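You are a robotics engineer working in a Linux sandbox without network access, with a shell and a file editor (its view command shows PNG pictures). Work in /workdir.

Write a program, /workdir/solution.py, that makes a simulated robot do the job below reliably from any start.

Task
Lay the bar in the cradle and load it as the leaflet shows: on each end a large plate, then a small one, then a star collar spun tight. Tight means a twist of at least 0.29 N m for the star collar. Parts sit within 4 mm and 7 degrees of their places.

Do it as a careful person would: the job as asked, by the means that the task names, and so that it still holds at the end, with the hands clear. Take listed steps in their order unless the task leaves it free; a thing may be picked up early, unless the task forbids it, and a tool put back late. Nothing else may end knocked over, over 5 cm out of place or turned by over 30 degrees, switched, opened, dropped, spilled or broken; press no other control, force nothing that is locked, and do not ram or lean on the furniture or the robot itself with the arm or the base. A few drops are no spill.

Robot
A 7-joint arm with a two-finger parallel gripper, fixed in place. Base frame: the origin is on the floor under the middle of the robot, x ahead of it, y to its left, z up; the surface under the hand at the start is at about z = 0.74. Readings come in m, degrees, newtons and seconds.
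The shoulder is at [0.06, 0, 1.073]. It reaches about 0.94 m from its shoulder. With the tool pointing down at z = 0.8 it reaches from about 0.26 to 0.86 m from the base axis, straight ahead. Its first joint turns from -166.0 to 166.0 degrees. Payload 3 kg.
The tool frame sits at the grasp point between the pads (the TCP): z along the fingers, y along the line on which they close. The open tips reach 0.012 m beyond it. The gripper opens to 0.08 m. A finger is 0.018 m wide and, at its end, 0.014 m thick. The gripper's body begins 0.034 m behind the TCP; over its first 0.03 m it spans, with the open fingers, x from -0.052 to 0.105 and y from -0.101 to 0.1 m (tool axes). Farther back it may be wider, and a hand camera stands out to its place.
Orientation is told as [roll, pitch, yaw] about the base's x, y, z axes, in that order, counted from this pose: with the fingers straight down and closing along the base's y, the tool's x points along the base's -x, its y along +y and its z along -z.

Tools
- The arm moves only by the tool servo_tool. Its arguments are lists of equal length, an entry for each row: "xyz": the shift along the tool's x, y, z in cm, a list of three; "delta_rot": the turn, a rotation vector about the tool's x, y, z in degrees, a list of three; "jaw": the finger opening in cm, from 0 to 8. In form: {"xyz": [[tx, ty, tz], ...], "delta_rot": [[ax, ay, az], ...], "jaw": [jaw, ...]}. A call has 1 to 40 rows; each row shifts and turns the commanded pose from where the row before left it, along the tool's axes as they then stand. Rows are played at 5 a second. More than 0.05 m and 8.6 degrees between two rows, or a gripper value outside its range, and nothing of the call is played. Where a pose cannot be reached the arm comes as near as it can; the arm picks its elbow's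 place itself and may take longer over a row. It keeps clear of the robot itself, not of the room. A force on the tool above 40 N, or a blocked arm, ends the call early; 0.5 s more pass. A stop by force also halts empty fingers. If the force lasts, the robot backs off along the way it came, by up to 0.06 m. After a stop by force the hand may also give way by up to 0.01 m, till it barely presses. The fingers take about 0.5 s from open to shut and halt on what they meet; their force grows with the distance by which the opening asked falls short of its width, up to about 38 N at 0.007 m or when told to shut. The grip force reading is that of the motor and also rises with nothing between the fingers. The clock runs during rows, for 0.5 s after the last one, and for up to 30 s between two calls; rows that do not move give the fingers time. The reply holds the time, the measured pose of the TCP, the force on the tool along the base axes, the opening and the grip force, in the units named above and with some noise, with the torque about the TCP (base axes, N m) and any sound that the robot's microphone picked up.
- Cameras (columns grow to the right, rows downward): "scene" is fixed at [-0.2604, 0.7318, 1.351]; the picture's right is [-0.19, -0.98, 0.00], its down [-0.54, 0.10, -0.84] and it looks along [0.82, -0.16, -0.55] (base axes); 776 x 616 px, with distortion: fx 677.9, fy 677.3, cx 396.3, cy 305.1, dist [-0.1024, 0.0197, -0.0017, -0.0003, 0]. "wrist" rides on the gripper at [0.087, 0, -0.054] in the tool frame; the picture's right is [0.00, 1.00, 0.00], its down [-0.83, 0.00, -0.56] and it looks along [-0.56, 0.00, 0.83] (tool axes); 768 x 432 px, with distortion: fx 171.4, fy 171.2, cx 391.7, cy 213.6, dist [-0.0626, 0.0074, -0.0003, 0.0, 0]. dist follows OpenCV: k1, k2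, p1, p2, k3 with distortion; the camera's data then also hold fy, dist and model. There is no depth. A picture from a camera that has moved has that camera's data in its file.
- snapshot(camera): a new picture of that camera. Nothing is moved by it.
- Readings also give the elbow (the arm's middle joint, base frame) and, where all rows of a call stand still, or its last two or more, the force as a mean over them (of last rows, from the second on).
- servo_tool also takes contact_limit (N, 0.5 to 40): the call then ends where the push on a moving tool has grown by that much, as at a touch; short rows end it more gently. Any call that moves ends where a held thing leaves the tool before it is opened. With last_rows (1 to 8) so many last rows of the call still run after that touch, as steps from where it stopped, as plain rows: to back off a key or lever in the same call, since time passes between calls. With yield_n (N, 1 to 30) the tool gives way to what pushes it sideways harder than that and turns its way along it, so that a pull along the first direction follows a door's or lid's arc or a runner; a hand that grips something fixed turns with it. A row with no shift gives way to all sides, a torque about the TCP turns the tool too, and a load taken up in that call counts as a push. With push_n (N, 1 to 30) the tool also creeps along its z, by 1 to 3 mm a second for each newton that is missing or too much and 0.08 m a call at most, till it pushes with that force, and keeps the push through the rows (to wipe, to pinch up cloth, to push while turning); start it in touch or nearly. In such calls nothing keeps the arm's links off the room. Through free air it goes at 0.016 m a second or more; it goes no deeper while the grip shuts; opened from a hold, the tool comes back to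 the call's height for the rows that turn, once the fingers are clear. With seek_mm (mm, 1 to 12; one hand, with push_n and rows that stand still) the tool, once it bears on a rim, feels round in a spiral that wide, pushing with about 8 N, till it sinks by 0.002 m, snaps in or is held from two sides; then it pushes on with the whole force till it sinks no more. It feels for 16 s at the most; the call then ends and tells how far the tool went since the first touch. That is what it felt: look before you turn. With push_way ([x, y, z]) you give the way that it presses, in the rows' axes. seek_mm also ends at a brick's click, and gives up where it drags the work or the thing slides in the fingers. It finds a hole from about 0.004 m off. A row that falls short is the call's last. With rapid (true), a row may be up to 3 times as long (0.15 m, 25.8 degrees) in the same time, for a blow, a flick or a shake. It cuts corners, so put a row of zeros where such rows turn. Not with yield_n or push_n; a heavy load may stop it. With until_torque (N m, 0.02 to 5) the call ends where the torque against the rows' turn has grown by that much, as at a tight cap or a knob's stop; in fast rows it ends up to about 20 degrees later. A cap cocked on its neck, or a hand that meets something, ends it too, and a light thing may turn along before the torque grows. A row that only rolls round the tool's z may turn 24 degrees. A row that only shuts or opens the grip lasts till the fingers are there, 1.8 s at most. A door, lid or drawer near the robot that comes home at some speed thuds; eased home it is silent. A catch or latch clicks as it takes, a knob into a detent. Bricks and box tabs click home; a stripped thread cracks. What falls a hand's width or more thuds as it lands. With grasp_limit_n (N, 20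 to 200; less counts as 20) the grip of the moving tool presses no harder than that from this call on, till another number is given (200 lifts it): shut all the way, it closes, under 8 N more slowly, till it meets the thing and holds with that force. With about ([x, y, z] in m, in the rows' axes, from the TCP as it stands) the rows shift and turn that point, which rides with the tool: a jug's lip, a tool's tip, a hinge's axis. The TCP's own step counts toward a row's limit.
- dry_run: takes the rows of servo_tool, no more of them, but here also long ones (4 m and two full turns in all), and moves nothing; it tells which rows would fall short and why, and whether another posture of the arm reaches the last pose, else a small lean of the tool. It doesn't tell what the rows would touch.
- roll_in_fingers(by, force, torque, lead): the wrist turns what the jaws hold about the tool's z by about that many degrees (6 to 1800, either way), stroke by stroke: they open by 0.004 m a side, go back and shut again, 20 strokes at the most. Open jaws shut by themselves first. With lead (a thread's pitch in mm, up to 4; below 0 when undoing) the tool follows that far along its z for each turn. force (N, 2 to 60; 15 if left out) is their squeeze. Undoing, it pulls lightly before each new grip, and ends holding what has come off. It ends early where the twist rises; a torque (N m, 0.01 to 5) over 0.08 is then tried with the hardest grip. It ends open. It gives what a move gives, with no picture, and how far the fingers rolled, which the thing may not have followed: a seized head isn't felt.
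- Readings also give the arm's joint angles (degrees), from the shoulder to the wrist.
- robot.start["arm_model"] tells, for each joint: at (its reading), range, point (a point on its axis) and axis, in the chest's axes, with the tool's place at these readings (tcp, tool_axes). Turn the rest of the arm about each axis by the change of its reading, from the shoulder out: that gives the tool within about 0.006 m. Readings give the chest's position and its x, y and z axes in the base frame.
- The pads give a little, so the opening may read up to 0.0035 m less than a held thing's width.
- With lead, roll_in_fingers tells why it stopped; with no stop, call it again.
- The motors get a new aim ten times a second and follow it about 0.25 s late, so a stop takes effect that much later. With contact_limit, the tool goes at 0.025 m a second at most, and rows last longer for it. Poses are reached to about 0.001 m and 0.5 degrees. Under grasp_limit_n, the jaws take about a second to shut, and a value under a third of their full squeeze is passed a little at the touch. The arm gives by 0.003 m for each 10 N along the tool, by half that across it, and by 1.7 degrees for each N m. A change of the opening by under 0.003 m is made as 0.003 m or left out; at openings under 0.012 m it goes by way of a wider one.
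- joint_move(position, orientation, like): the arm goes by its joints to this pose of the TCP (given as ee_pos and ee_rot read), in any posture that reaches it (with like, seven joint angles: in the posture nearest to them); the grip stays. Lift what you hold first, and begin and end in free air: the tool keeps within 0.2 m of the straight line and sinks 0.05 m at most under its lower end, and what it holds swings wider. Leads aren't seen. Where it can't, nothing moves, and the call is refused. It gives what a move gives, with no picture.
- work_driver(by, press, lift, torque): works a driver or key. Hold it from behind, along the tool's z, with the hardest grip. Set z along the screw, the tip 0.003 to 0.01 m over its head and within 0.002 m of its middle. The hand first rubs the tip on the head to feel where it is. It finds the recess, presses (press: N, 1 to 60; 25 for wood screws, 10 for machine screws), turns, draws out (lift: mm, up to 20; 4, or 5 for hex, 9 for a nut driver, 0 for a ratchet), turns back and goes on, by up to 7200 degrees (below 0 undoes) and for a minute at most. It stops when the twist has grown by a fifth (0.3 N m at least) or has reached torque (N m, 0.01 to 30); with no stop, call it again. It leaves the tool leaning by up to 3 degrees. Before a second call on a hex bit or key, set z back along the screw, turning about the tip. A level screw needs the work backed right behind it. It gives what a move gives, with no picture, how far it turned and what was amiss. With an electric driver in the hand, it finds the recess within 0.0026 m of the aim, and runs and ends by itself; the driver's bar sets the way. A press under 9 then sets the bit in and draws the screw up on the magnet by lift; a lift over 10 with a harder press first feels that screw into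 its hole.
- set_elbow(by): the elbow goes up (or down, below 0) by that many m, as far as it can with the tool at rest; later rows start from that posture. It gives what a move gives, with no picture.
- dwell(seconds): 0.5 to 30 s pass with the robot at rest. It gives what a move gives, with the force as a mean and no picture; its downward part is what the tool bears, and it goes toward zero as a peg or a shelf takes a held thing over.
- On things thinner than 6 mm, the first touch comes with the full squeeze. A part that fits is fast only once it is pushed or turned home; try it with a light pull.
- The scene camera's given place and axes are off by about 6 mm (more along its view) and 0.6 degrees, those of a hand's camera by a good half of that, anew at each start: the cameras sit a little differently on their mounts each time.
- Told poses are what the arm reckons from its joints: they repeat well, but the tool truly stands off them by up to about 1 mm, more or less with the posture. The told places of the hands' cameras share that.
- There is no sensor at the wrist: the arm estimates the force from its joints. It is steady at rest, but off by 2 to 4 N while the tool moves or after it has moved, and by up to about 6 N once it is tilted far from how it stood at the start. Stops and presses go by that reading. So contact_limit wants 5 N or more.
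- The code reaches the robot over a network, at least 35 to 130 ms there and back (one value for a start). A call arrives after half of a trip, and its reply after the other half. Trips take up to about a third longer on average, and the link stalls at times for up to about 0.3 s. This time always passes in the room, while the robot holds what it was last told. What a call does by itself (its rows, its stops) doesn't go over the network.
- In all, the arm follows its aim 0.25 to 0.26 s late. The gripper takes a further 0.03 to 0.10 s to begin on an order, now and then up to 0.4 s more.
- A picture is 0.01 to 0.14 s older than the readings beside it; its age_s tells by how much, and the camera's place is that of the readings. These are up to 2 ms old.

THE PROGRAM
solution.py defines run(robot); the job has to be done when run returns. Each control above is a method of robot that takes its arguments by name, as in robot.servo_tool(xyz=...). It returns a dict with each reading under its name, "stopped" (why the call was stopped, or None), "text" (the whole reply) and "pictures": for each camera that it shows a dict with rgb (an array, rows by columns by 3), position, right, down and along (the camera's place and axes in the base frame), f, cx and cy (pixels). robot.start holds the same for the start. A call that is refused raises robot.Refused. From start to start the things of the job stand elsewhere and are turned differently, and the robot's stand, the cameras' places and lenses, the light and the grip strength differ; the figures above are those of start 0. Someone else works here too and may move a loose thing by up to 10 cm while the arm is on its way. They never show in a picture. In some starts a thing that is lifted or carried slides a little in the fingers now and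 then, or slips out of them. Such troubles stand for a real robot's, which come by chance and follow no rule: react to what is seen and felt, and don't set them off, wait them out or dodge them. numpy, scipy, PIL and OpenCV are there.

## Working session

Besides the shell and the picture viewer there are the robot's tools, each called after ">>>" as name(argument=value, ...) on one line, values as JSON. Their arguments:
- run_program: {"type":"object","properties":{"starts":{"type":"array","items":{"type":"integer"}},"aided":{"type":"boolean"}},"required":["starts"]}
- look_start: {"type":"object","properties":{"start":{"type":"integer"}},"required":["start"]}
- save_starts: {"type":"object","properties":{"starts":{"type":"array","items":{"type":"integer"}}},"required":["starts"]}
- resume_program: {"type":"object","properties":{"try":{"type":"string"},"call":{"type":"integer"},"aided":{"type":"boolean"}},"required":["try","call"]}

Start 0 reads:
t: 0.0
ee_pos: [0.3348, 0.4485, 1.0508]
ee_rot: [0.0, 0.0, 0.0]
force: [0.0, 0.0, 0.0]
wrist_torque: [0.0, 0.0, 0.0]
width: 0.0799
grip_force: 0.0
joint angles: [58.5, -2.4, 0.0, 124.6, 0.0, 57.9, 58.5]
elbow: [0.0964, 0.059, 1.3922]
chest position: [0.0001, -0.0001, 1.073]
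chest axes: [[1.0, 0.0, 0.0], [0.0, 1.0, 0.0], [0.0, 0.0, 1.0]]
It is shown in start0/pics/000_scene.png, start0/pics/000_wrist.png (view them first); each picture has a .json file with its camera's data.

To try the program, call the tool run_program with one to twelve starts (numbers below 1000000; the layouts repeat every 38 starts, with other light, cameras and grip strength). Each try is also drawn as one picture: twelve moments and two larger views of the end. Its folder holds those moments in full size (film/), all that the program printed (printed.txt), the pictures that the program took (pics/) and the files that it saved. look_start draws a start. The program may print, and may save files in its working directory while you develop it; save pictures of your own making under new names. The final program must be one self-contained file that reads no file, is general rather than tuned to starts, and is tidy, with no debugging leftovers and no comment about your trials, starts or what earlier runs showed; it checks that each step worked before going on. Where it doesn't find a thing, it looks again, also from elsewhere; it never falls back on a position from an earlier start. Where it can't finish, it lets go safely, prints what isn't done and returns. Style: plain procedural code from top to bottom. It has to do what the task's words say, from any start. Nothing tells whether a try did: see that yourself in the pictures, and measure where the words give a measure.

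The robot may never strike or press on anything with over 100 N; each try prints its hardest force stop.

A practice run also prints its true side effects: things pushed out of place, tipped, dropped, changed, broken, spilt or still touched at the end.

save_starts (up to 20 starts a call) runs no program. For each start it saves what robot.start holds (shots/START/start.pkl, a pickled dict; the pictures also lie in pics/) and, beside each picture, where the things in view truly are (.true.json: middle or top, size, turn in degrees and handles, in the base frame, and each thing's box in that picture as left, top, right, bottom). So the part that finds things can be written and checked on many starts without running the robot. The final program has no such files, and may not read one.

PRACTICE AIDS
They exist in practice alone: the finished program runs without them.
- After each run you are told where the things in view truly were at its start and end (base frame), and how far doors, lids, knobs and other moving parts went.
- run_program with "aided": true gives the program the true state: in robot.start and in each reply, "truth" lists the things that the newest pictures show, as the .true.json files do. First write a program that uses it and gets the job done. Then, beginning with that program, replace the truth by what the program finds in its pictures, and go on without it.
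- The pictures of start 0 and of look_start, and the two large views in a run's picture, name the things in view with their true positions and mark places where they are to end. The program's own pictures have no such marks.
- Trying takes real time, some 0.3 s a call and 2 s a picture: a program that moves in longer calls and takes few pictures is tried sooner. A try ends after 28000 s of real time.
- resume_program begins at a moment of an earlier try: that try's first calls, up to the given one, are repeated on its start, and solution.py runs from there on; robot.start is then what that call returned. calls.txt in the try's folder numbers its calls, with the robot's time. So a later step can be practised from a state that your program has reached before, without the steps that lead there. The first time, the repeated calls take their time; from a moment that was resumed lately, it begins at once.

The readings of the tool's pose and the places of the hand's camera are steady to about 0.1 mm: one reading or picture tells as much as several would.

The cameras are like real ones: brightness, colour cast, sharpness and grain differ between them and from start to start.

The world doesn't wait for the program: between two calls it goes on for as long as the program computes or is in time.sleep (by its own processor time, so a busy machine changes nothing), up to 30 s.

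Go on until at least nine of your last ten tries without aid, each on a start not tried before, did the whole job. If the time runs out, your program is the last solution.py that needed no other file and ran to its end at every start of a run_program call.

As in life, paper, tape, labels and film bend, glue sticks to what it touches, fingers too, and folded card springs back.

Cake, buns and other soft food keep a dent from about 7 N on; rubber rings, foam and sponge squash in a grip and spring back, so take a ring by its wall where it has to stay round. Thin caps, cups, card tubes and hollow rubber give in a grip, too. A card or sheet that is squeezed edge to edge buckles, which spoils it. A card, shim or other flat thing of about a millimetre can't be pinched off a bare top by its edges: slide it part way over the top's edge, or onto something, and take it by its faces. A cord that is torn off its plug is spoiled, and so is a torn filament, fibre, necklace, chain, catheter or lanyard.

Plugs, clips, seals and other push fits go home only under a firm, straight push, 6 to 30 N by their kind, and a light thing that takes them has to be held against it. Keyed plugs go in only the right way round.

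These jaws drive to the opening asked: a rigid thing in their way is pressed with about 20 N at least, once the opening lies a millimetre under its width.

```bash
cd /workdir; ls -laR . | head -50; cat start0/pics/*.json; nproc; free -g; python3 -c "import cv2, scipy, numpy; print(cv2.__version__, scipy.__version__, numpy.__version__)"; pip list 2>/dev/null
```

```text
.:
total 16
drwxr-xr-x  4 agent agent 4096 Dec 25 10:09 .
drwxr-xr-x 22 root  root  4096 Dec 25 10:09 ..
drwxr-xr-x  2 agent agent 4096 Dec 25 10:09 pics
drwxr-xr-x  3 agent agent 4096 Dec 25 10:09 start0

./pics:
total 8
drwxr-xr-x 2 agent agent 4096 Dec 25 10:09 .
drwxr-xr-x 4 agent agent 4096 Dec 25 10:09 ..

./start0:
total 12
drwxr-xr-x 3 agent agent 4096 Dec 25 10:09 .
drwxr-xr-x 4 agent agent 4096 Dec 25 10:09 ..
drwxr-xr-x 2 agent agent 4096 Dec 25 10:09 pics

./start0/pics:
total 1060
drwxr-xr-x 2 agent agent   4096 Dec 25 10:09 .
drwxr-xr-x 3 agent agent   4096 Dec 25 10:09 ..
-rw-r--r-- 1 agent agent    278 Jan  1  1970 000_scene.json
-rw-r--r-- 1 agent agent 691862 Jan  1  1970 000_scene.png
-rw-r--r-- 1 agent agent    271 Jan  1  1970 000_wrist.json
-rw-r--r-- 1 agent agent 376697 Jan  1  1970 000_wrist.png
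{"position": [-0.2604, 0.7318, 1.351], "right": [-0.1865, -0.9825, 0.0], "down": [-0.5385, 0.1022, -0.8364], "along": [0.8217, -0.156, -0.5481], "f": 677.9, "cx": 396.3, "cy": 305.1, "fy": 677.3, "dist": [-0.1024, 0.0197, -0.0017, -0.0003, 0], "model": "radial", "age_s": 0.104}{"position": [0.2484, 0.4484, 1.1041], "right": [0.0001, 1.0, -0.0019], "down": [0.8264, 0.001, 0.5631], "along": [0.5631, -0.0016, -0.8264], "f": 171.4, "cx": 391.7, "cy": 213.6, "fy": 171.2, "dist": [-0.0626, 0.0074, -0.0003, 0.0, 0], "model": "radial", "age_s": 0.079}2
               total        used        free      shared  buff/cache   available
Mem:               3           0           3           0           0           3
Swap:              0           0           0
4.12.0 1.16.1 2.3.5
```

View /workdir/start0/pics/000_scene.png

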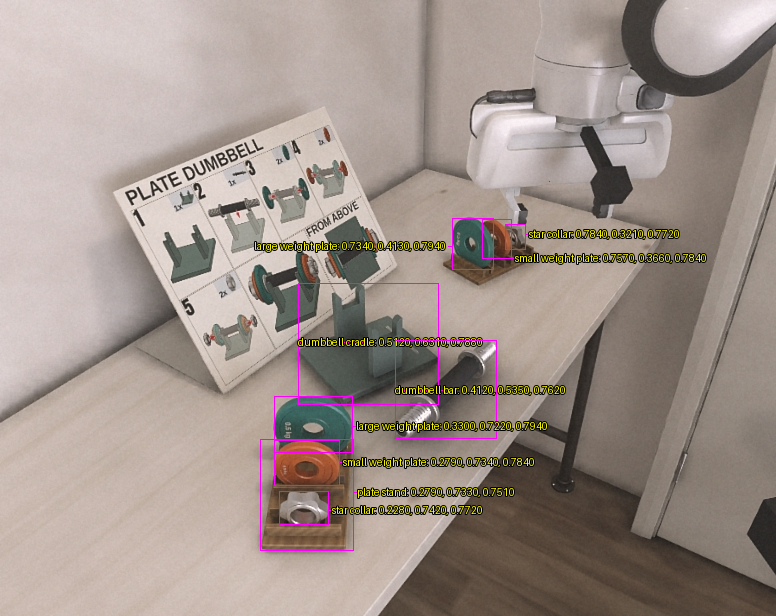

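View /workdir/start0/pics/000_wrist.png

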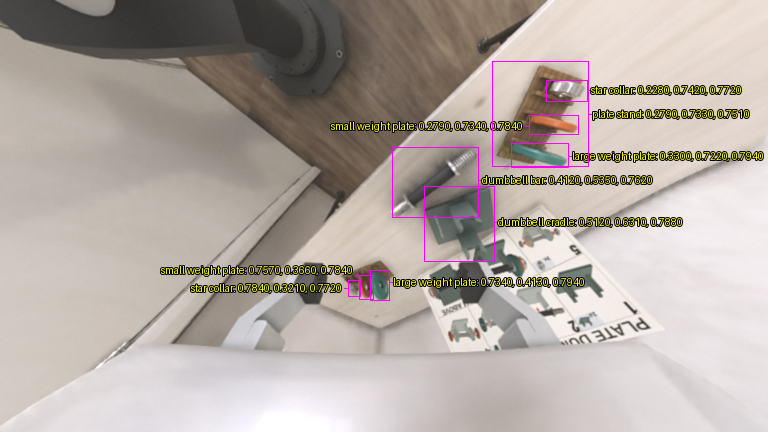

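>>> save_starts(starts=[0,1,2,3,4,5,6,7,8,9,10,11,12,13,14,15,16,17,18,19])

```text
shots/0: start.pkl, pics/000_scene.true.json, pics/000_wrist.true.json
shots/1: start.pkl, pics/000_scene.true.json, pics/000_wrist.true.json
shots/2: start.pkl, pics/000_scene.true.json, pics/000_wrist.true.json
shots/3: start.pkl, pics/000_scene.true.json, pics/000_wrist.true.json
shots/4: start.pkl, pics/000_scene.true.json, pics/000_wrist.true.json
shots/5: start.pkl, pics/000_scene.true.json, pics/000_wrist.true.json
shots/6: start.pkl, pics/000_scene.true.json, pics/000_wrist.true.json
shots/7: start.pkl, pics/000_scene.true.json, pics/000_wrist.true.json
shots/8: start.pkl, pics/000_scene.true.json, pics/000_wrist.true.json
shots/9: start.pkl, pics/000_scene.true.json, pics/000_wrist.true.json
shots/10: start.pkl, pics/000_scene.true.json, pics/000_wrist.true.json
shots/11: start.pkl, pics/000_scene.true.json, pics/000_wrist.true.json
shots/12: start.pkl, pics/000_scene.true.json, pics/000_wrist.true.json
shots/13: start.pkl, pics/000_scene.true.json, pics/000_wrist.true.json
shots/14: start.pkl, pics/000_scene.true.json, pics/000_wrist.true.json
shots/15: start.pkl, pics/000_scene.true.json, pics/000_wrist.true.json
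shots/16: start.pkl, pics/000_scene.true.json, pics/000_wrist.true.json
shots/17: start.pkl, pics/000_scene.true.json, pics/000_wrist.true.json
shots/18: start.pkl, pics/000_scene.true.json, pics/000_wrist.true.json
shots/19: start.pkl, pics/000_scene.true.json, pics/000_wrist.true.json
```

```bash
cd /workdir; ls -R shots | head -30; ls pics | head; cat shots/0/*/*.true.json shots/0/*.true.json 2>/dev/null
```

```text
shots:
0
1
10
11
12
13
14
15
16
17
18
19
2
3
4
5
6
7
8
9

shots/0:
pics
start.pkl

shots/0/pics:
000_scene.json
000_scene.png
000_scene.true.json
{"time_s": 0.0, "things": [{"name": "dumbbell cradle", "centre": [0.512, 0.631, 0.788], "size": [0.13, 0.16, 0.097], "yaw": 24.0, "tilt": 0, "foot_top_z": [0.74, 0.837], "box": [298, 283, 438, 404]}, {"name": "dumbbell bar", "centre": [0.412, 0.535, 0.762], "size": [0.044, 0.044, 0.216], "yaw": -137.0, "tilt": 90, "foot_top_z": [0.737, 0.787], "box": [395, 340, 496, 438]}, {"name": "large weight plate", "centre": [0.33, 0.722, 0.794], "size": [0.092, 0.092, 0.013], "yaw": 80.0, "tilt": 90, "foot_top_z": [0.746, 0.842], "box": [274, 396, 352, 452]}, {"name": "small weight plate", "centre": [0.279, 0.734, 0.784], "size": [0.073, 0.073, 0.012], "yaw": -100.0, "tilt": 90, "foot_top_z": [0.747, 0.822], "box": [274, 440, 339, 485]}, {"name": "large weight plate", "centre": [0.734, 0.413, 0.794], "size": [0.092, 0.092, 0.013], "yaw": -151.0, "tilt": 90, "foot_top_z": [0.746, 0.842], "box": [452, 218, 493, 269]}, {"name": "small weight plate", "centre": [0.757, 0.366, 0.784], "size": [0.073, 0.073, 0.012], "yaw": 29.0, "tilt": 90, "foot_top_z": [0.747, 0.822], "box": [482, 219, 511, 258]}, {"name": "star collar", "centre": [0.228, 0.742, 0.772], "size": [0.048, 0.051, 0.018], "yaw": 163.0, "tilt": 90, "foot_top_z": [0.748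, 0.796], "box": [279, 491, 328, 524]}, {"name": "star collar", "centre": [0.784, 0.321, 0.772], "size": [0.048, 0.051, 0.018], "yaw": -67.0, "tilt": 90, "foot_top_z": [0.748, 0.796], "box": [505, 224, 525, 249]}, {"name": "plate stand", "centre": [0.279, 0.733, 0.751], "size": [0.16, 0.09, 0.022], "yaw": -10.0, "tilt": 0, "foot_top_z": [0.74, 0.762], "box": [260, 439, 353, 550]}]}{"time_s": 0.0, "things": [{"name": "dumbbell cradle", "centre": [0.512, 0.631, 0.788], "size": [0.13, 0.16, 0.097], "yaw": 24.0, "tilt": 0, "foot_top_z": [0.74, 0.837], "box": [424, 186, 494, 261]}, {"name": "dumbbell bar", "centre": [0.412, 0.535, 0.762], "size": [0.044, 0.044, 0.216], "yaw": -137.0, "tilt": 90, "foot_top_z": [0.737, 0.787], "box": [392, 147, 478, 217]}, {"name": "large weight plate", "centre": [0.33, 0.722, 0.794], "size": [0.092, 0.092, 0.013], "yaw": 80.0, "tilt": 90, "foot_top_z": [0.746, 0.842], "box": [511, 143, 568, 167]}, {"name": "small weight plate", "centre": [0.279, 0.734, 0.784], "size": [0.073, 0.073, 0.012], "yaw": -100.0, "tilt": 90, "foot_top_z": [0.747, 0.822], "box": [529, 115, 578, 134]}, {"name": "large weight plate", "centre": [0.734, 0.413, 0.794], "size": [0.092, 0.092, 0.013], "yaw": -151.0, "tilt": 90, "foot_top_z": [0.746, 0.842], "box": [370, 270, 389, 300]}, {"name": "small weight plate", "centre": [0.757, 0.366, 0.784], "size": [0.073, 0.073, 0.012], "yaw": 29.0, "tilt": 90, "foot_top_z": [0.747, 0.822], "box": [359, 275, 373, 299]}, {"name": "star collar", "centre": [0.228, 0.742, 0.772], "size": [0.048, 0.051, 0.018], "yaw": 163.0, "tilt": 90, "foot_top_z": [0.748, 0.796], "box": [546, 80, 587, 101]}, {"name": "star collar", "centre": [0.784, 0.321, 0.772], "size": [0.048, 0.051, 0.018], "yaw": -67.0, "tilt": 90, "foot_top_z": [0.748, 0.796], "box":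 [348, 280, 360, 296]}, {"name": "plate stand", "centre": [0.279, 0.733, 0.751], "size": [0.16, 0.09, 0.022], "yaw": -10.0, "tilt": 0, "foot_top_z": [0.74, 0.762], "box": [492, 61, 588, 166]}]}
```

>>> save_starts(starts=[20,21,22,23,24,25,26,27,28,29,30,31,32,33,34,35,36,37,38,39])

```text
shots/20: start.pkl, pics/000_scene.true.json, pics/000_wrist.true.json
shots/21: start.pkl, pics/000_scene.true.json, pics/000_wrist.true.json
shots/22: start.pkl, pics/000_scene.true.json, pics/000_wrist.true.json
shots/23: start.pkl, pics/000_scene.true.json, pics/000_wrist.true.json
shots/24: start.pkl, pics/000_scene.true.json, pics/000_wrist.true.json
shots/25: start.pkl, pics/000_scene.true.json, pics/000_wrist.true.json
shots/26: start.pkl, pics/000_scene.true.json, pics/000_wrist.true.json
shots/27: start.pkl, pics/000_scene.true.json, pics/000_wrist.true.json
shots/28: start.pkl, pics/000_scene.true.json, pics/000_wrist.true.json
shots/29: start.pkl, pics/000_scene.true.json, pics/000_wrist.true.json
shots/30: start.pkl, pics/000_scene.true.json, pics/000_wrist.true.json
shots/31: start.pkl, pics/000_scene.true.json, pics/000_wrist.true.json
shots/32: start.pkl, pics/000_scene.true.json, pics/000_wrist.true.json
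shots/33: start.pkl, pics/000_scene.true.json, pics/000_wrist.true.json
shots/34: start.pkl, pics/000_scene.true.json, pics/000_wrist.true.json
shots/35: start.pkl, pics/000_scene.true.json, pics/000_wrist.true.json
shots/36: start.pkl, pics/000_scene.true.json, pics/000_wrist.true.json
shots/37: start.pkl, pics/000_scene.true.json, pics/000_wrist.true.json
shots/38: start.pkl, pics/000_scene.true.json, pics/000_wrist.true.json
shots/39: start.pkl, pics/000_scene.true.json, pics/000_wrist.true.json
```

```bash
cd /workdir; mkdir -p tools out; cat > tools/summ.py <<'E'
import pickle, json, sys, numpy as np
np.set_printoptions(precision=3, suppress=True, linewidth=200)
s=pickle.load(open('shots/0/start.pkl','rb'))
for k,v in s.items():
    if k!='pictures': print(k, v)
for k,v in s['pictures'].items(): print(k,{a:(b if a!='rgb' else b.shape) for a,b in v.items()})
E
python3 tools/summ.py
python3 - <<'E'
import cv2
im=cv2.imread('/workdir/shots/0/pics/000_scene.png')
cv2.imwrite('/workdir/out/a.png',cv2.resize(im[90:560,100:560],None,fx=3,fy=3,interpolation=cv2.INTER_CUBIC))
E
```

```text
stopped None
text t: 0.0
ee_pos: [0.3348, 0.4485, 1.0508]
ee_rot: [0.0, 0.0, 0.0]
force: [0.0, 0.0, 0.0]
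wrist_torque: [0.0, 0.0, 0.0]
width: 0.0799
grip_force: 0.0
joint angles: [58.5, -2.4, 0.0, 124.6, 0.0, 57.9, 58.5]
elbow: [0.0964, 0.059, 1.3922]
chest position: [0.0001, -0.0001, 1.073]
chest axes: [[1.0, 0.0, 0.0], [0.0, 1.0, 0.0], [0.0, 0.0, 1.0]]
t 0.0
ee_pos [0.3348, 0.4485, 1.0508]
ee_rot [0.0, 0.0, 0.0]
force [0.0, 0.0, 0.0]
wrist_torque [0.0, 0.0, 0.0]
width 0.0799
grip_force 0.0
joint angles [58.5, -2.4, 0.0, 124.6, 0.0, 57.9, 58.5]
elbow [0.0964, 0.059, 1.3922]
chest position [0.0001, -0.0001, 1.073]
chest axes [[1.0, 0.0, 0.0], [0.0, 1.0, 0.0], [0.0, 0.0, 1.0]]
arm_model {'at': [58.49, -2.42, 0.03, 124.56, 0.0, 57.91, 58.52], 'range': [[-164.0, 164.0], [-99.0, 99.0], [-164.0, 164.0], [6.0, 174.0], [-164.0, 164.0], [-33.0, 179.0], [-209.0, 119.0]], 'point': [[0.06, 0.0, 0.0], [0.06, 0.0, 0.0], [0.053, -0.0114, 0.3157], [0.0961, 0.0589, 0.3192], [0.2888, 0.3736, 0.1848], [0.2888, 0.3736, 0.1848], [0.3347, 0.4486, 0.0778]], 'axis': [[0.0, 0.0, 1.0], [-0.8526, 0.5226, 0.0], [-0.0221, -0.0361, 0.9991], [-0.8528, 0.5222, 0.0], [0.4422, 0.7222, -0.5319], [-0.8528, 0.5222, 0.0], [-0.0004, -0.0007, -1.0]], 'slides': [False, False, False, False, False, False, False], 'tcp': [0.3347, 0.4485, -0.0222], 'tool_axes': [[-1.0, 0.0001, 0.0004], [0.0001, 1.0, -0.0007], [-0.0004, -0.0007, -1.0]]}
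scene {'position': array([-0.26 ,  0.732,  1.351]), 'right': array([-0.186, -0.983,  0.   ]), 'down': array([-0.538,  0.102, -0.836]), 'along': array([ 0.822, -0.156, -0.548]), 'f': 677.9, 'cx': 396.3, 'cy': 305.1, 'fy': 677.3, 'dist': array([-0.102,  0.02 , -0.002, -0.   ,  0.   ]), 'model': 'radial', 'age_s': 0.104, 'rgb': (616, 776, 3)}
wrist {'position': array([0.248, 0.448, 1.104]), 'right': array([ 0.   ,  1.   , -0.002]), 'down': array([0.826, 0.001, 0.563]), 'along': array([ 0.563, -0.002, -0.826]), 'f': 171.4, 'cx': 391.7, 'cy': 213.6, 'fy': 171.2, 'dist': array([-0.063,  0.007, -0.   ,  0.   ,  0.   ]), 'model': 'radial', 'age_s': 0.079, 'rgb': (432, 768, 3)}
```

View /workdir/out/a.png

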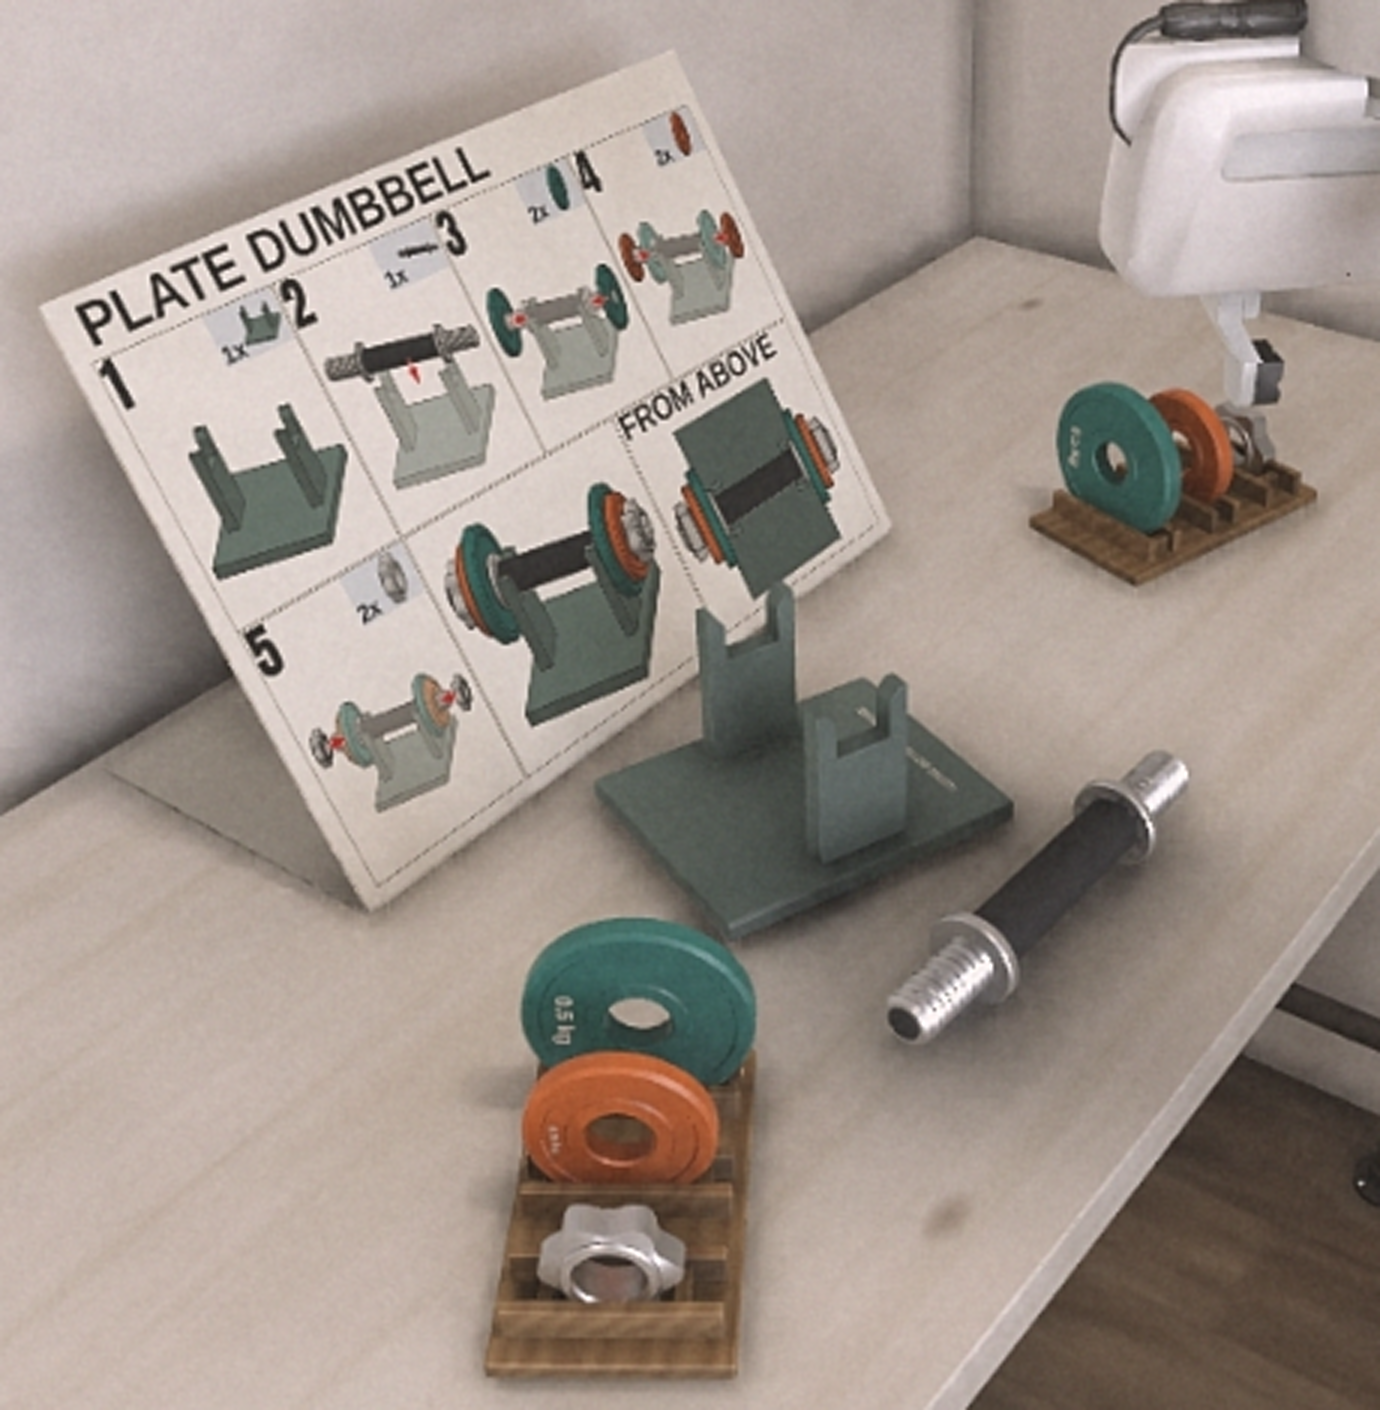

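```bash
cd /workdir; cat > tools/summ.py <<'E'
import pickle, json, sys, numpy as np
np.set_printoptions(precision=3, suppress=True, linewidth=200)
for i in range(40):
    s=pickle.load(open(f'shots/{i}/start.pkl','rb'))
    th={}
    for c in ('scene','wrist'):
        for t in json.load(open(f'shots/{i}/pics/000_{c}.true.json'))['things']:
            th[(t['name'],tuple(t['centre']))]=t
    print(i,'ee',s['ee_pos'],s['ee_rot'],'cam',s['pictures']['scene']['position'], s['pictures']['scene']['rgb'].shape, s['pictures']['wrist']['rgb'].shape,s['pictures']['wrist']['f'])
    if i<int(sys.argv[1]):
      for k,t in sorted(th.items()):
        print('    ',t['name'],t['centre'],t['size'],t['yaw'],t['tilt'],t['foot_top_z'])
E
python3 tools/summ.py 5
python3 - <<'E'
import cv2, numpy as np
for k in range(4):
    ims=[]
    for i in range(k*12,min(k*12+12,40)):
        im=cv2.resize(cv2.imread(f'/workdir/shots/{i}/pics/000_scene.png'),(500,396),interpolation=cv2.INTER_AREA)
        cv2.putText(im,str(i),(5,25),0,0.9,(0,0,255),2)
        ims.append(im)
    while len(ims)<12: ims.append(ims[0]*0)
    cv2.imwrite(f'/workdir/out/m{k}.png',np.vstack([np.hstack(ims[r*4:r*4+4]) for r in range(3)]))
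E
```

```text
0 ee [0.3348, 0.4485, 1.0508] [0.0, 0.0, 0.0] cam [-0.26   0.732  1.351] (616, 776, 3) (432, 768, 3) 171.4
     dumbbell bar [0.412, 0.535, 0.762] [0.044, 0.044, 0.216] -137.0 90 [0.737, 0.787]
     dumbbell cradle [0.512, 0.631, 0.788] [0.13, 0.16, 0.097] 24.0 0 [0.74, 0.837]
     large weight plate [0.33, 0.722, 0.794] [0.092, 0.092, 0.013] 80.0 90 [0.746, 0.842]
     large weight plate [0.734, 0.413, 0.794] [0.092, 0.092, 0.013] -151.0 90 [0.746, 0.842]
     plate stand [0.279, 0.733, 0.751] [0.16, 0.09, 0.022] -10.0 0 [0.74, 0.762]
     small weight plate [0.279, 0.734, 0.784] [0.073, 0.073, 0.012] -100.0 90 [0.747, 0.822]
     small weight plate [0.757, 0.366, 0.784] [0.073, 0.073, 0.012] 29.0 90 [0.747, 0.822]
     star collar [0.228, 0.742, 0.772] [0.048, 0.051, 0.018] 163.0 90 [0.748, 0.796]
     star collar [0.784, 0.321, 0.772] [0.048, 0.051, 0.018] -67.0 90 [0.748, 0.796]
1 ee [0.3406, 0.3461, 1.0782] [0.2, 0.0, 0.0] cam [-0.444  0.451  1.16 ] (616, 776, 3) (432, 768, 3) 171.4
     dumbbell bar [0.38, 0.43, 0.762] [0.044, 0.044, 0.216] -134.0 90 [0.737, 0.787]
     dumbbell cradle [0.487, 0.545, 0.788] [0.13, 0.16, 0.097] 132.0 0 [0.74, 0.837]
     large weight plate [0.234, 0.628, 0.794] [0.092, 0.092, 0.013] 57.0 90 [0.746, 0.842]
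     large weight plate [0.632, 0.293, 0.794] [0.092, 0.092, 0.013] -146.0 90 [0.746, 0.842]
     small weight plate [0.192, 0.659, 0.784] [0.073, 0.073, 0.012] -123.0 90 [0.747, 0.822]
     small weight plate [0.659, 0.249, 0.784] [0.073, 0.073, 0.012] 34.0 90 [0.747, 0.822]
     star collar [0.148, 0.687, 0.772] [0.048, 0.051, 0.018] 140.0 90 [0.748, 0.796]
     star collar [0.689, 0.206, 0.772] [0.048, 0.051, 0.018] -63.0 90 [0.748, 0.796]
2 ee [0.4855, 0.2613, 1.0073] [0.0, 0.0, 0.0] cam [-0.433  0.555  1.478] (616, 776, 3) (432, 768, 3) 171.4
     dumbbell bar [0.209, 0.55, 0.762] [0.044, 0.044, 0.216] -132.0 90 [0.737, 0.787]
     dumbbell cradle [0.385, 0.592, 0.788] [0.13, 0.16, 0.097] -145.0 0 [0.74, 0.837]
     large weight plate [0.05, 0.743, 0.794] [0.092, 0.092, 0.013] 8.0 90 [0.746, 0.842]
     large weight plate [0.56, 0.458, 0.794] [0.092, 0.092, 0.013] -143.0 90 [0.746, 0.842]
     plate stand [0.59, 0.415, 0.751] [0.16, 0.09, 0.022] -54.0 0 [0.74, 0.762]
     small weight plate [0.046, 0.795, 0.784] [0.073, 0.073, 0.012] -172.0 90 [0.747, 0.822]
     small weight plate [0.589, 0.414, 0.784] [0.073, 0.073, 0.012] 36.0 90 [0.747, 0.822]
     star collar [0.038, 0.846, 0.772] [0.048, 0.051, 0.018] 91.0 90 [0.748, 0.796]
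     star collar [0.621, 0.373, 0.772] [0.048, 0.051, 0.018] -60.0 90 [0.748, 0.796]
3 ee [0.4253, 0.2348, 1.0161] [0.0, -0.1, 0.0] cam [-0.144  0.487  1.448] (616, 776, 3) (432, 768, 3) 171.4
     dumbbell bar [0.5, 0.244, 0.762] [0.044, 0.044, 0.216] -133.0 90 [0.737, 0.787]
     dumbbell cradle [0.549, 0.44, 0.788] [0.13, 0.16, 0.097] 26.0 0 [0.74, 0.837]
     large weight plate [0.426, 0.607, 0.794] [0.092, 0.092, 0.013] 74.0 90 [0.746, 0.842]
     large weight plate [0.78, 0.154, 0.794] [0.092, 0.092, 0.013] -173.0 90 [0.746, 0.842]
     small weight plate [0.377, 0.625, 0.784] [0.073, 0.073, 0.012] -106.0 90 [0.747, 0.822]
     small weight plate [0.784, 0.102, 0.784] [0.073, 0.073, 0.012] 7.0 90 [0.747, 0.822]
     star collar [0.326, 0.638, 0.772] [0.048, 0.051, 0.018] 157.0 90 [0.748, 0.796]
     star collar [0.791, 0.05, 0.772] [0.048, 0.051, 0.018] -90.0 90 [0.748, 0.796]
4 ee [0.3972, 0.1044, 1.0863] [0.0, 0.0, 0.0] cam [0.26  0.663 1.444] (616, 776, 3) (432, 768, 3) 171.4
     dumbbell bar [0.629, 0.165, 0.762] [0.044, 0.044, 0.216] -178.0 90 [0.737, 0.787]
     dumbbell cradle [0.795, 0.079, 0.788] [0.13, 0.16, 0.097] 108.0 0 [0.74, 0.837]
     large weight plate [0.782, 0.323, 0.794] [0.092, 0.092, 0.013] -14.0 90 [0.746, 0.842]
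     large weight plate [0.822, -0.127, 0.794] [0.092, 0.092, 0.013] -176.0 90 [0.746, 0.842]
     small weight plate [0.797, 0.373, 0.784] [0.073, 0.073, 0.012] 165.0 90 [0.747, 0.822]
     small weight plate [0.822, -0.179, 0.784] [0.073, 0.073, 0.012] 3.0 90 [0.747, 0.822]
     star collar [0.81, 0.423, 0.772] [0.048, 0.051, 0.018] 69.0 90 [0.748, 0.796]
     star collar [0.826, -0.231, 0.772] [0.048, 0.051, 0.018] -93.0 90 [0.748, 0.796]
5 ee [0.0488, 0.5155, 1.0796] [0.0, 0.0, 0.0] cam [-0.142  0.857  1.488] (616, 776, 3) (432, 768, 3) 171.4
6 ee [0.4259, 0.3638, 1.0001] [0.0, -0.1, 0.0] cam [-0.277  0.697  1.42 ] (616, 776, 3) (432, 768, 3) 171.4
7 ee [0.1992, 0.3231, 1.0607] [0.0, 0.0, 0.0] cam [0.051 0.443 1.724] (616, 776, 3) (432, 768, 3) 171.4
8 ee [0.3935, 0.3976, 1.0002] [0.0, 0.0, 0.0] cam [-0.236  0.757  1.487] (616, 776, 3) (432, 768, 3) 171.4
9 ee [0.2257, 0.4493, 1.0133] [0.0, 0.0, 0.0] cam [-0.436  0.655  1.432] (616, 776, 3) (432, 768, 3) 171.4
10 ee [-0.0573, 0.4064, 1.0495] [0.0, 0.0, 0.0] cam [0.096 0.408 1.752] (616, 776, 3) (432, 768, 3) 171.4
11 ee [0.1974, 0.3914, 1.0526] [0.0, 0.0, 0.0] cam [0.426 0.041 1.605] (616, 776, 3) (432, 768, 3) 171.4
12 ee [0.3175, 0.4611, 1.0905] [0.0, 0.0, 0.0] cam [-0.228  0.605  1.427] (616, 776, 3) (432, 768, 3) 171.4
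13 ee [0.0896, 0.5285, 1.0099] [0.0, 0.0, 0.0] cam [0.185 0.375 1.733] (616, 776, 3) (432, 768, 3) 171.4
14 ee [0.1234, 0.363, 1.0531] [0.0, 0.0, 0.0] cam [0.165 0.416 1.718] (616, 776, 3) (432, 768, 3) 171.4
15 ee [0.3487, 0.3843, 1.0535] [0.1, 0.0, -0.1] cam [-0.215  0.625  1.362] (616, 776, 3) (432, 768, 3) 171.4
16 ee [0.3916, 0.2757, 1.0059] [0.0, -0.1, -0.1] cam [0.186 0.417 1.748] (616, 776, 3) (432, 768, 3) 171.4
17 ee [0.3462, 0.3226, 1.0829] [0.0, 0.0, 0.0] cam [0.35  0.37  1.743] (616, 776, 3) (432, 768, 3) 171.4
18 ee [0.3636, 0.136, 1.0734] [0.0, 0.0, 0.0] cam [-0.429  0.626  1.379] (616, 776, 3) (432, 768, 3) 171.4
19 ee [0.3481, 0.1409, 1.073] [0.0, 0.0, 0.0] cam [-0.386  0.511  1.34 ] (616, 776, 3) (432, 768, 3) 171.4
20 ee [-0.0749, 0.4039, 1.0162] [0.0, 0.0, 0.0] cam [0.12  0.418 1.773] (616, 776, 3) (432, 768, 3) 171.4
21 ee [0.3673, 0.3138, 1.0586] [0.0, 0.0, 0.0] cam [-0.282  0.626  1.383] (616, 776, 3) (432, 768, 3) 171.4
22 ee [0.3466, 0.4395, 1.0973] [0.0, 0.0, 0.0] cam [-0.215  0.545  1.489] (616, 776, 3) (432, 768, 3) 171.4
23 ee [0.4145, 0.352, 1.0972] [0.0, 0.0, 0.0] cam [-0.204  0.359  1.461] (616, 776, 3) (432, 768, 3) 171.4
24 ee [-0.0437, 0.408, 1.0326] [0.0, 0.0, 0.0] cam [-0.475  0.721  1.211] (616, 776, 3) (432, 768, 3) 171.4
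25 ee [0.0913, 0.3982, 1.0387] [0.0, 0.0, 0.0] cam [ 0.367 -0.014  1.581] (616, 776, 3) (432, 768, 3) 171.4
26 ee [0.3649, 0.3202, 1.0934] [0.0, 0.0, 0.0] cam [-0.366  0.613  1.466] (616, 776, 3) (432, 768, 3) 171.4
27 ee [0.4341, 0.2166, 1.0105] [0.0, 0.0, 0.0] cam [-0.389  0.437  1.375] (616, 776, 3) (432, 768, 3) 171.4
28 ee [0.222, 0.3868, 1.0542] [0.0, 0.0, 0.0] cam [0.071 0.431 1.729] (616, 776, 3) (432, 768, 3) 171.4
29 ee [-0.028, 0.4049, 1.0167] [0.0, -0.1, 0.1] cam [-0.363  0.908  1.349] (616, 776, 3) (432, 768, 3) 171.4
30 ee [0.3881, 0.1336, 1.0857] [0.0, -0.1, 0.0] cam [-0.443  0.535  1.085] (616, 776, 3) (432, 768, 3) 171.4
31 ee [0.2656, 0.3636, 1.0215] [-0.1, 0.1, 0.0] cam [-0.192  0.635  1.515] (616, 776, 3) (432, 768, 3) 171.4
32 ee [0.2951, 0.4751, 1.0942] [0.0, 0.1, 0.1] cam [-0.261  0.622  1.547] (616, 776, 3) (432, 768, 3) 171.4
33 ee [0.1254, 0.5369, 1.0145] [0.0, 0.0, 0.0] cam [-0.555  0.577  1.144] (616, 776, 3) (432, 768, 3) 171.4
34 ee [0.3576, 0.4306, 1.0655] [0.1, 0.0, 0.0] cam [-0.402  0.447  1.133] (616, 776, 3) (432, 768, 3) 171.4
35 ee [0.0294, 0.5187, 1.0359] [0.0, 0.0, 0.0] cam [-0.24   0.753  1.391] (616, 776, 3) (432, 768, 3) 171.4
36 ee [0.1272, 0.4211, 1.0878] [0.1, -0.1, 0.0] cam [-0.274  0.772  1.463] (616, 776, 3) (432, 768, 3) 171.4
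37 ee [0.3884, 0.2908, 1.0449] [0.0, 0.0, 0.0] cam [-0.351  0.62   1.379] (616, 776, 3) (432, 768, 3) 171.4
38 ee [0.4779, 0.0835, 1.0734] [0.0, 0.0, 0.0] cam [-0.333  0.649  1.263] (616, 776, 3) (432, 768, 3) 171.4
39 ee [0.4744, 0.1012, 1.0416] [0.0, 0.0, 0.0] cam [-0.431  0.669  1.072] (616, 776, 3) (432, 768, 3) 171.4
```

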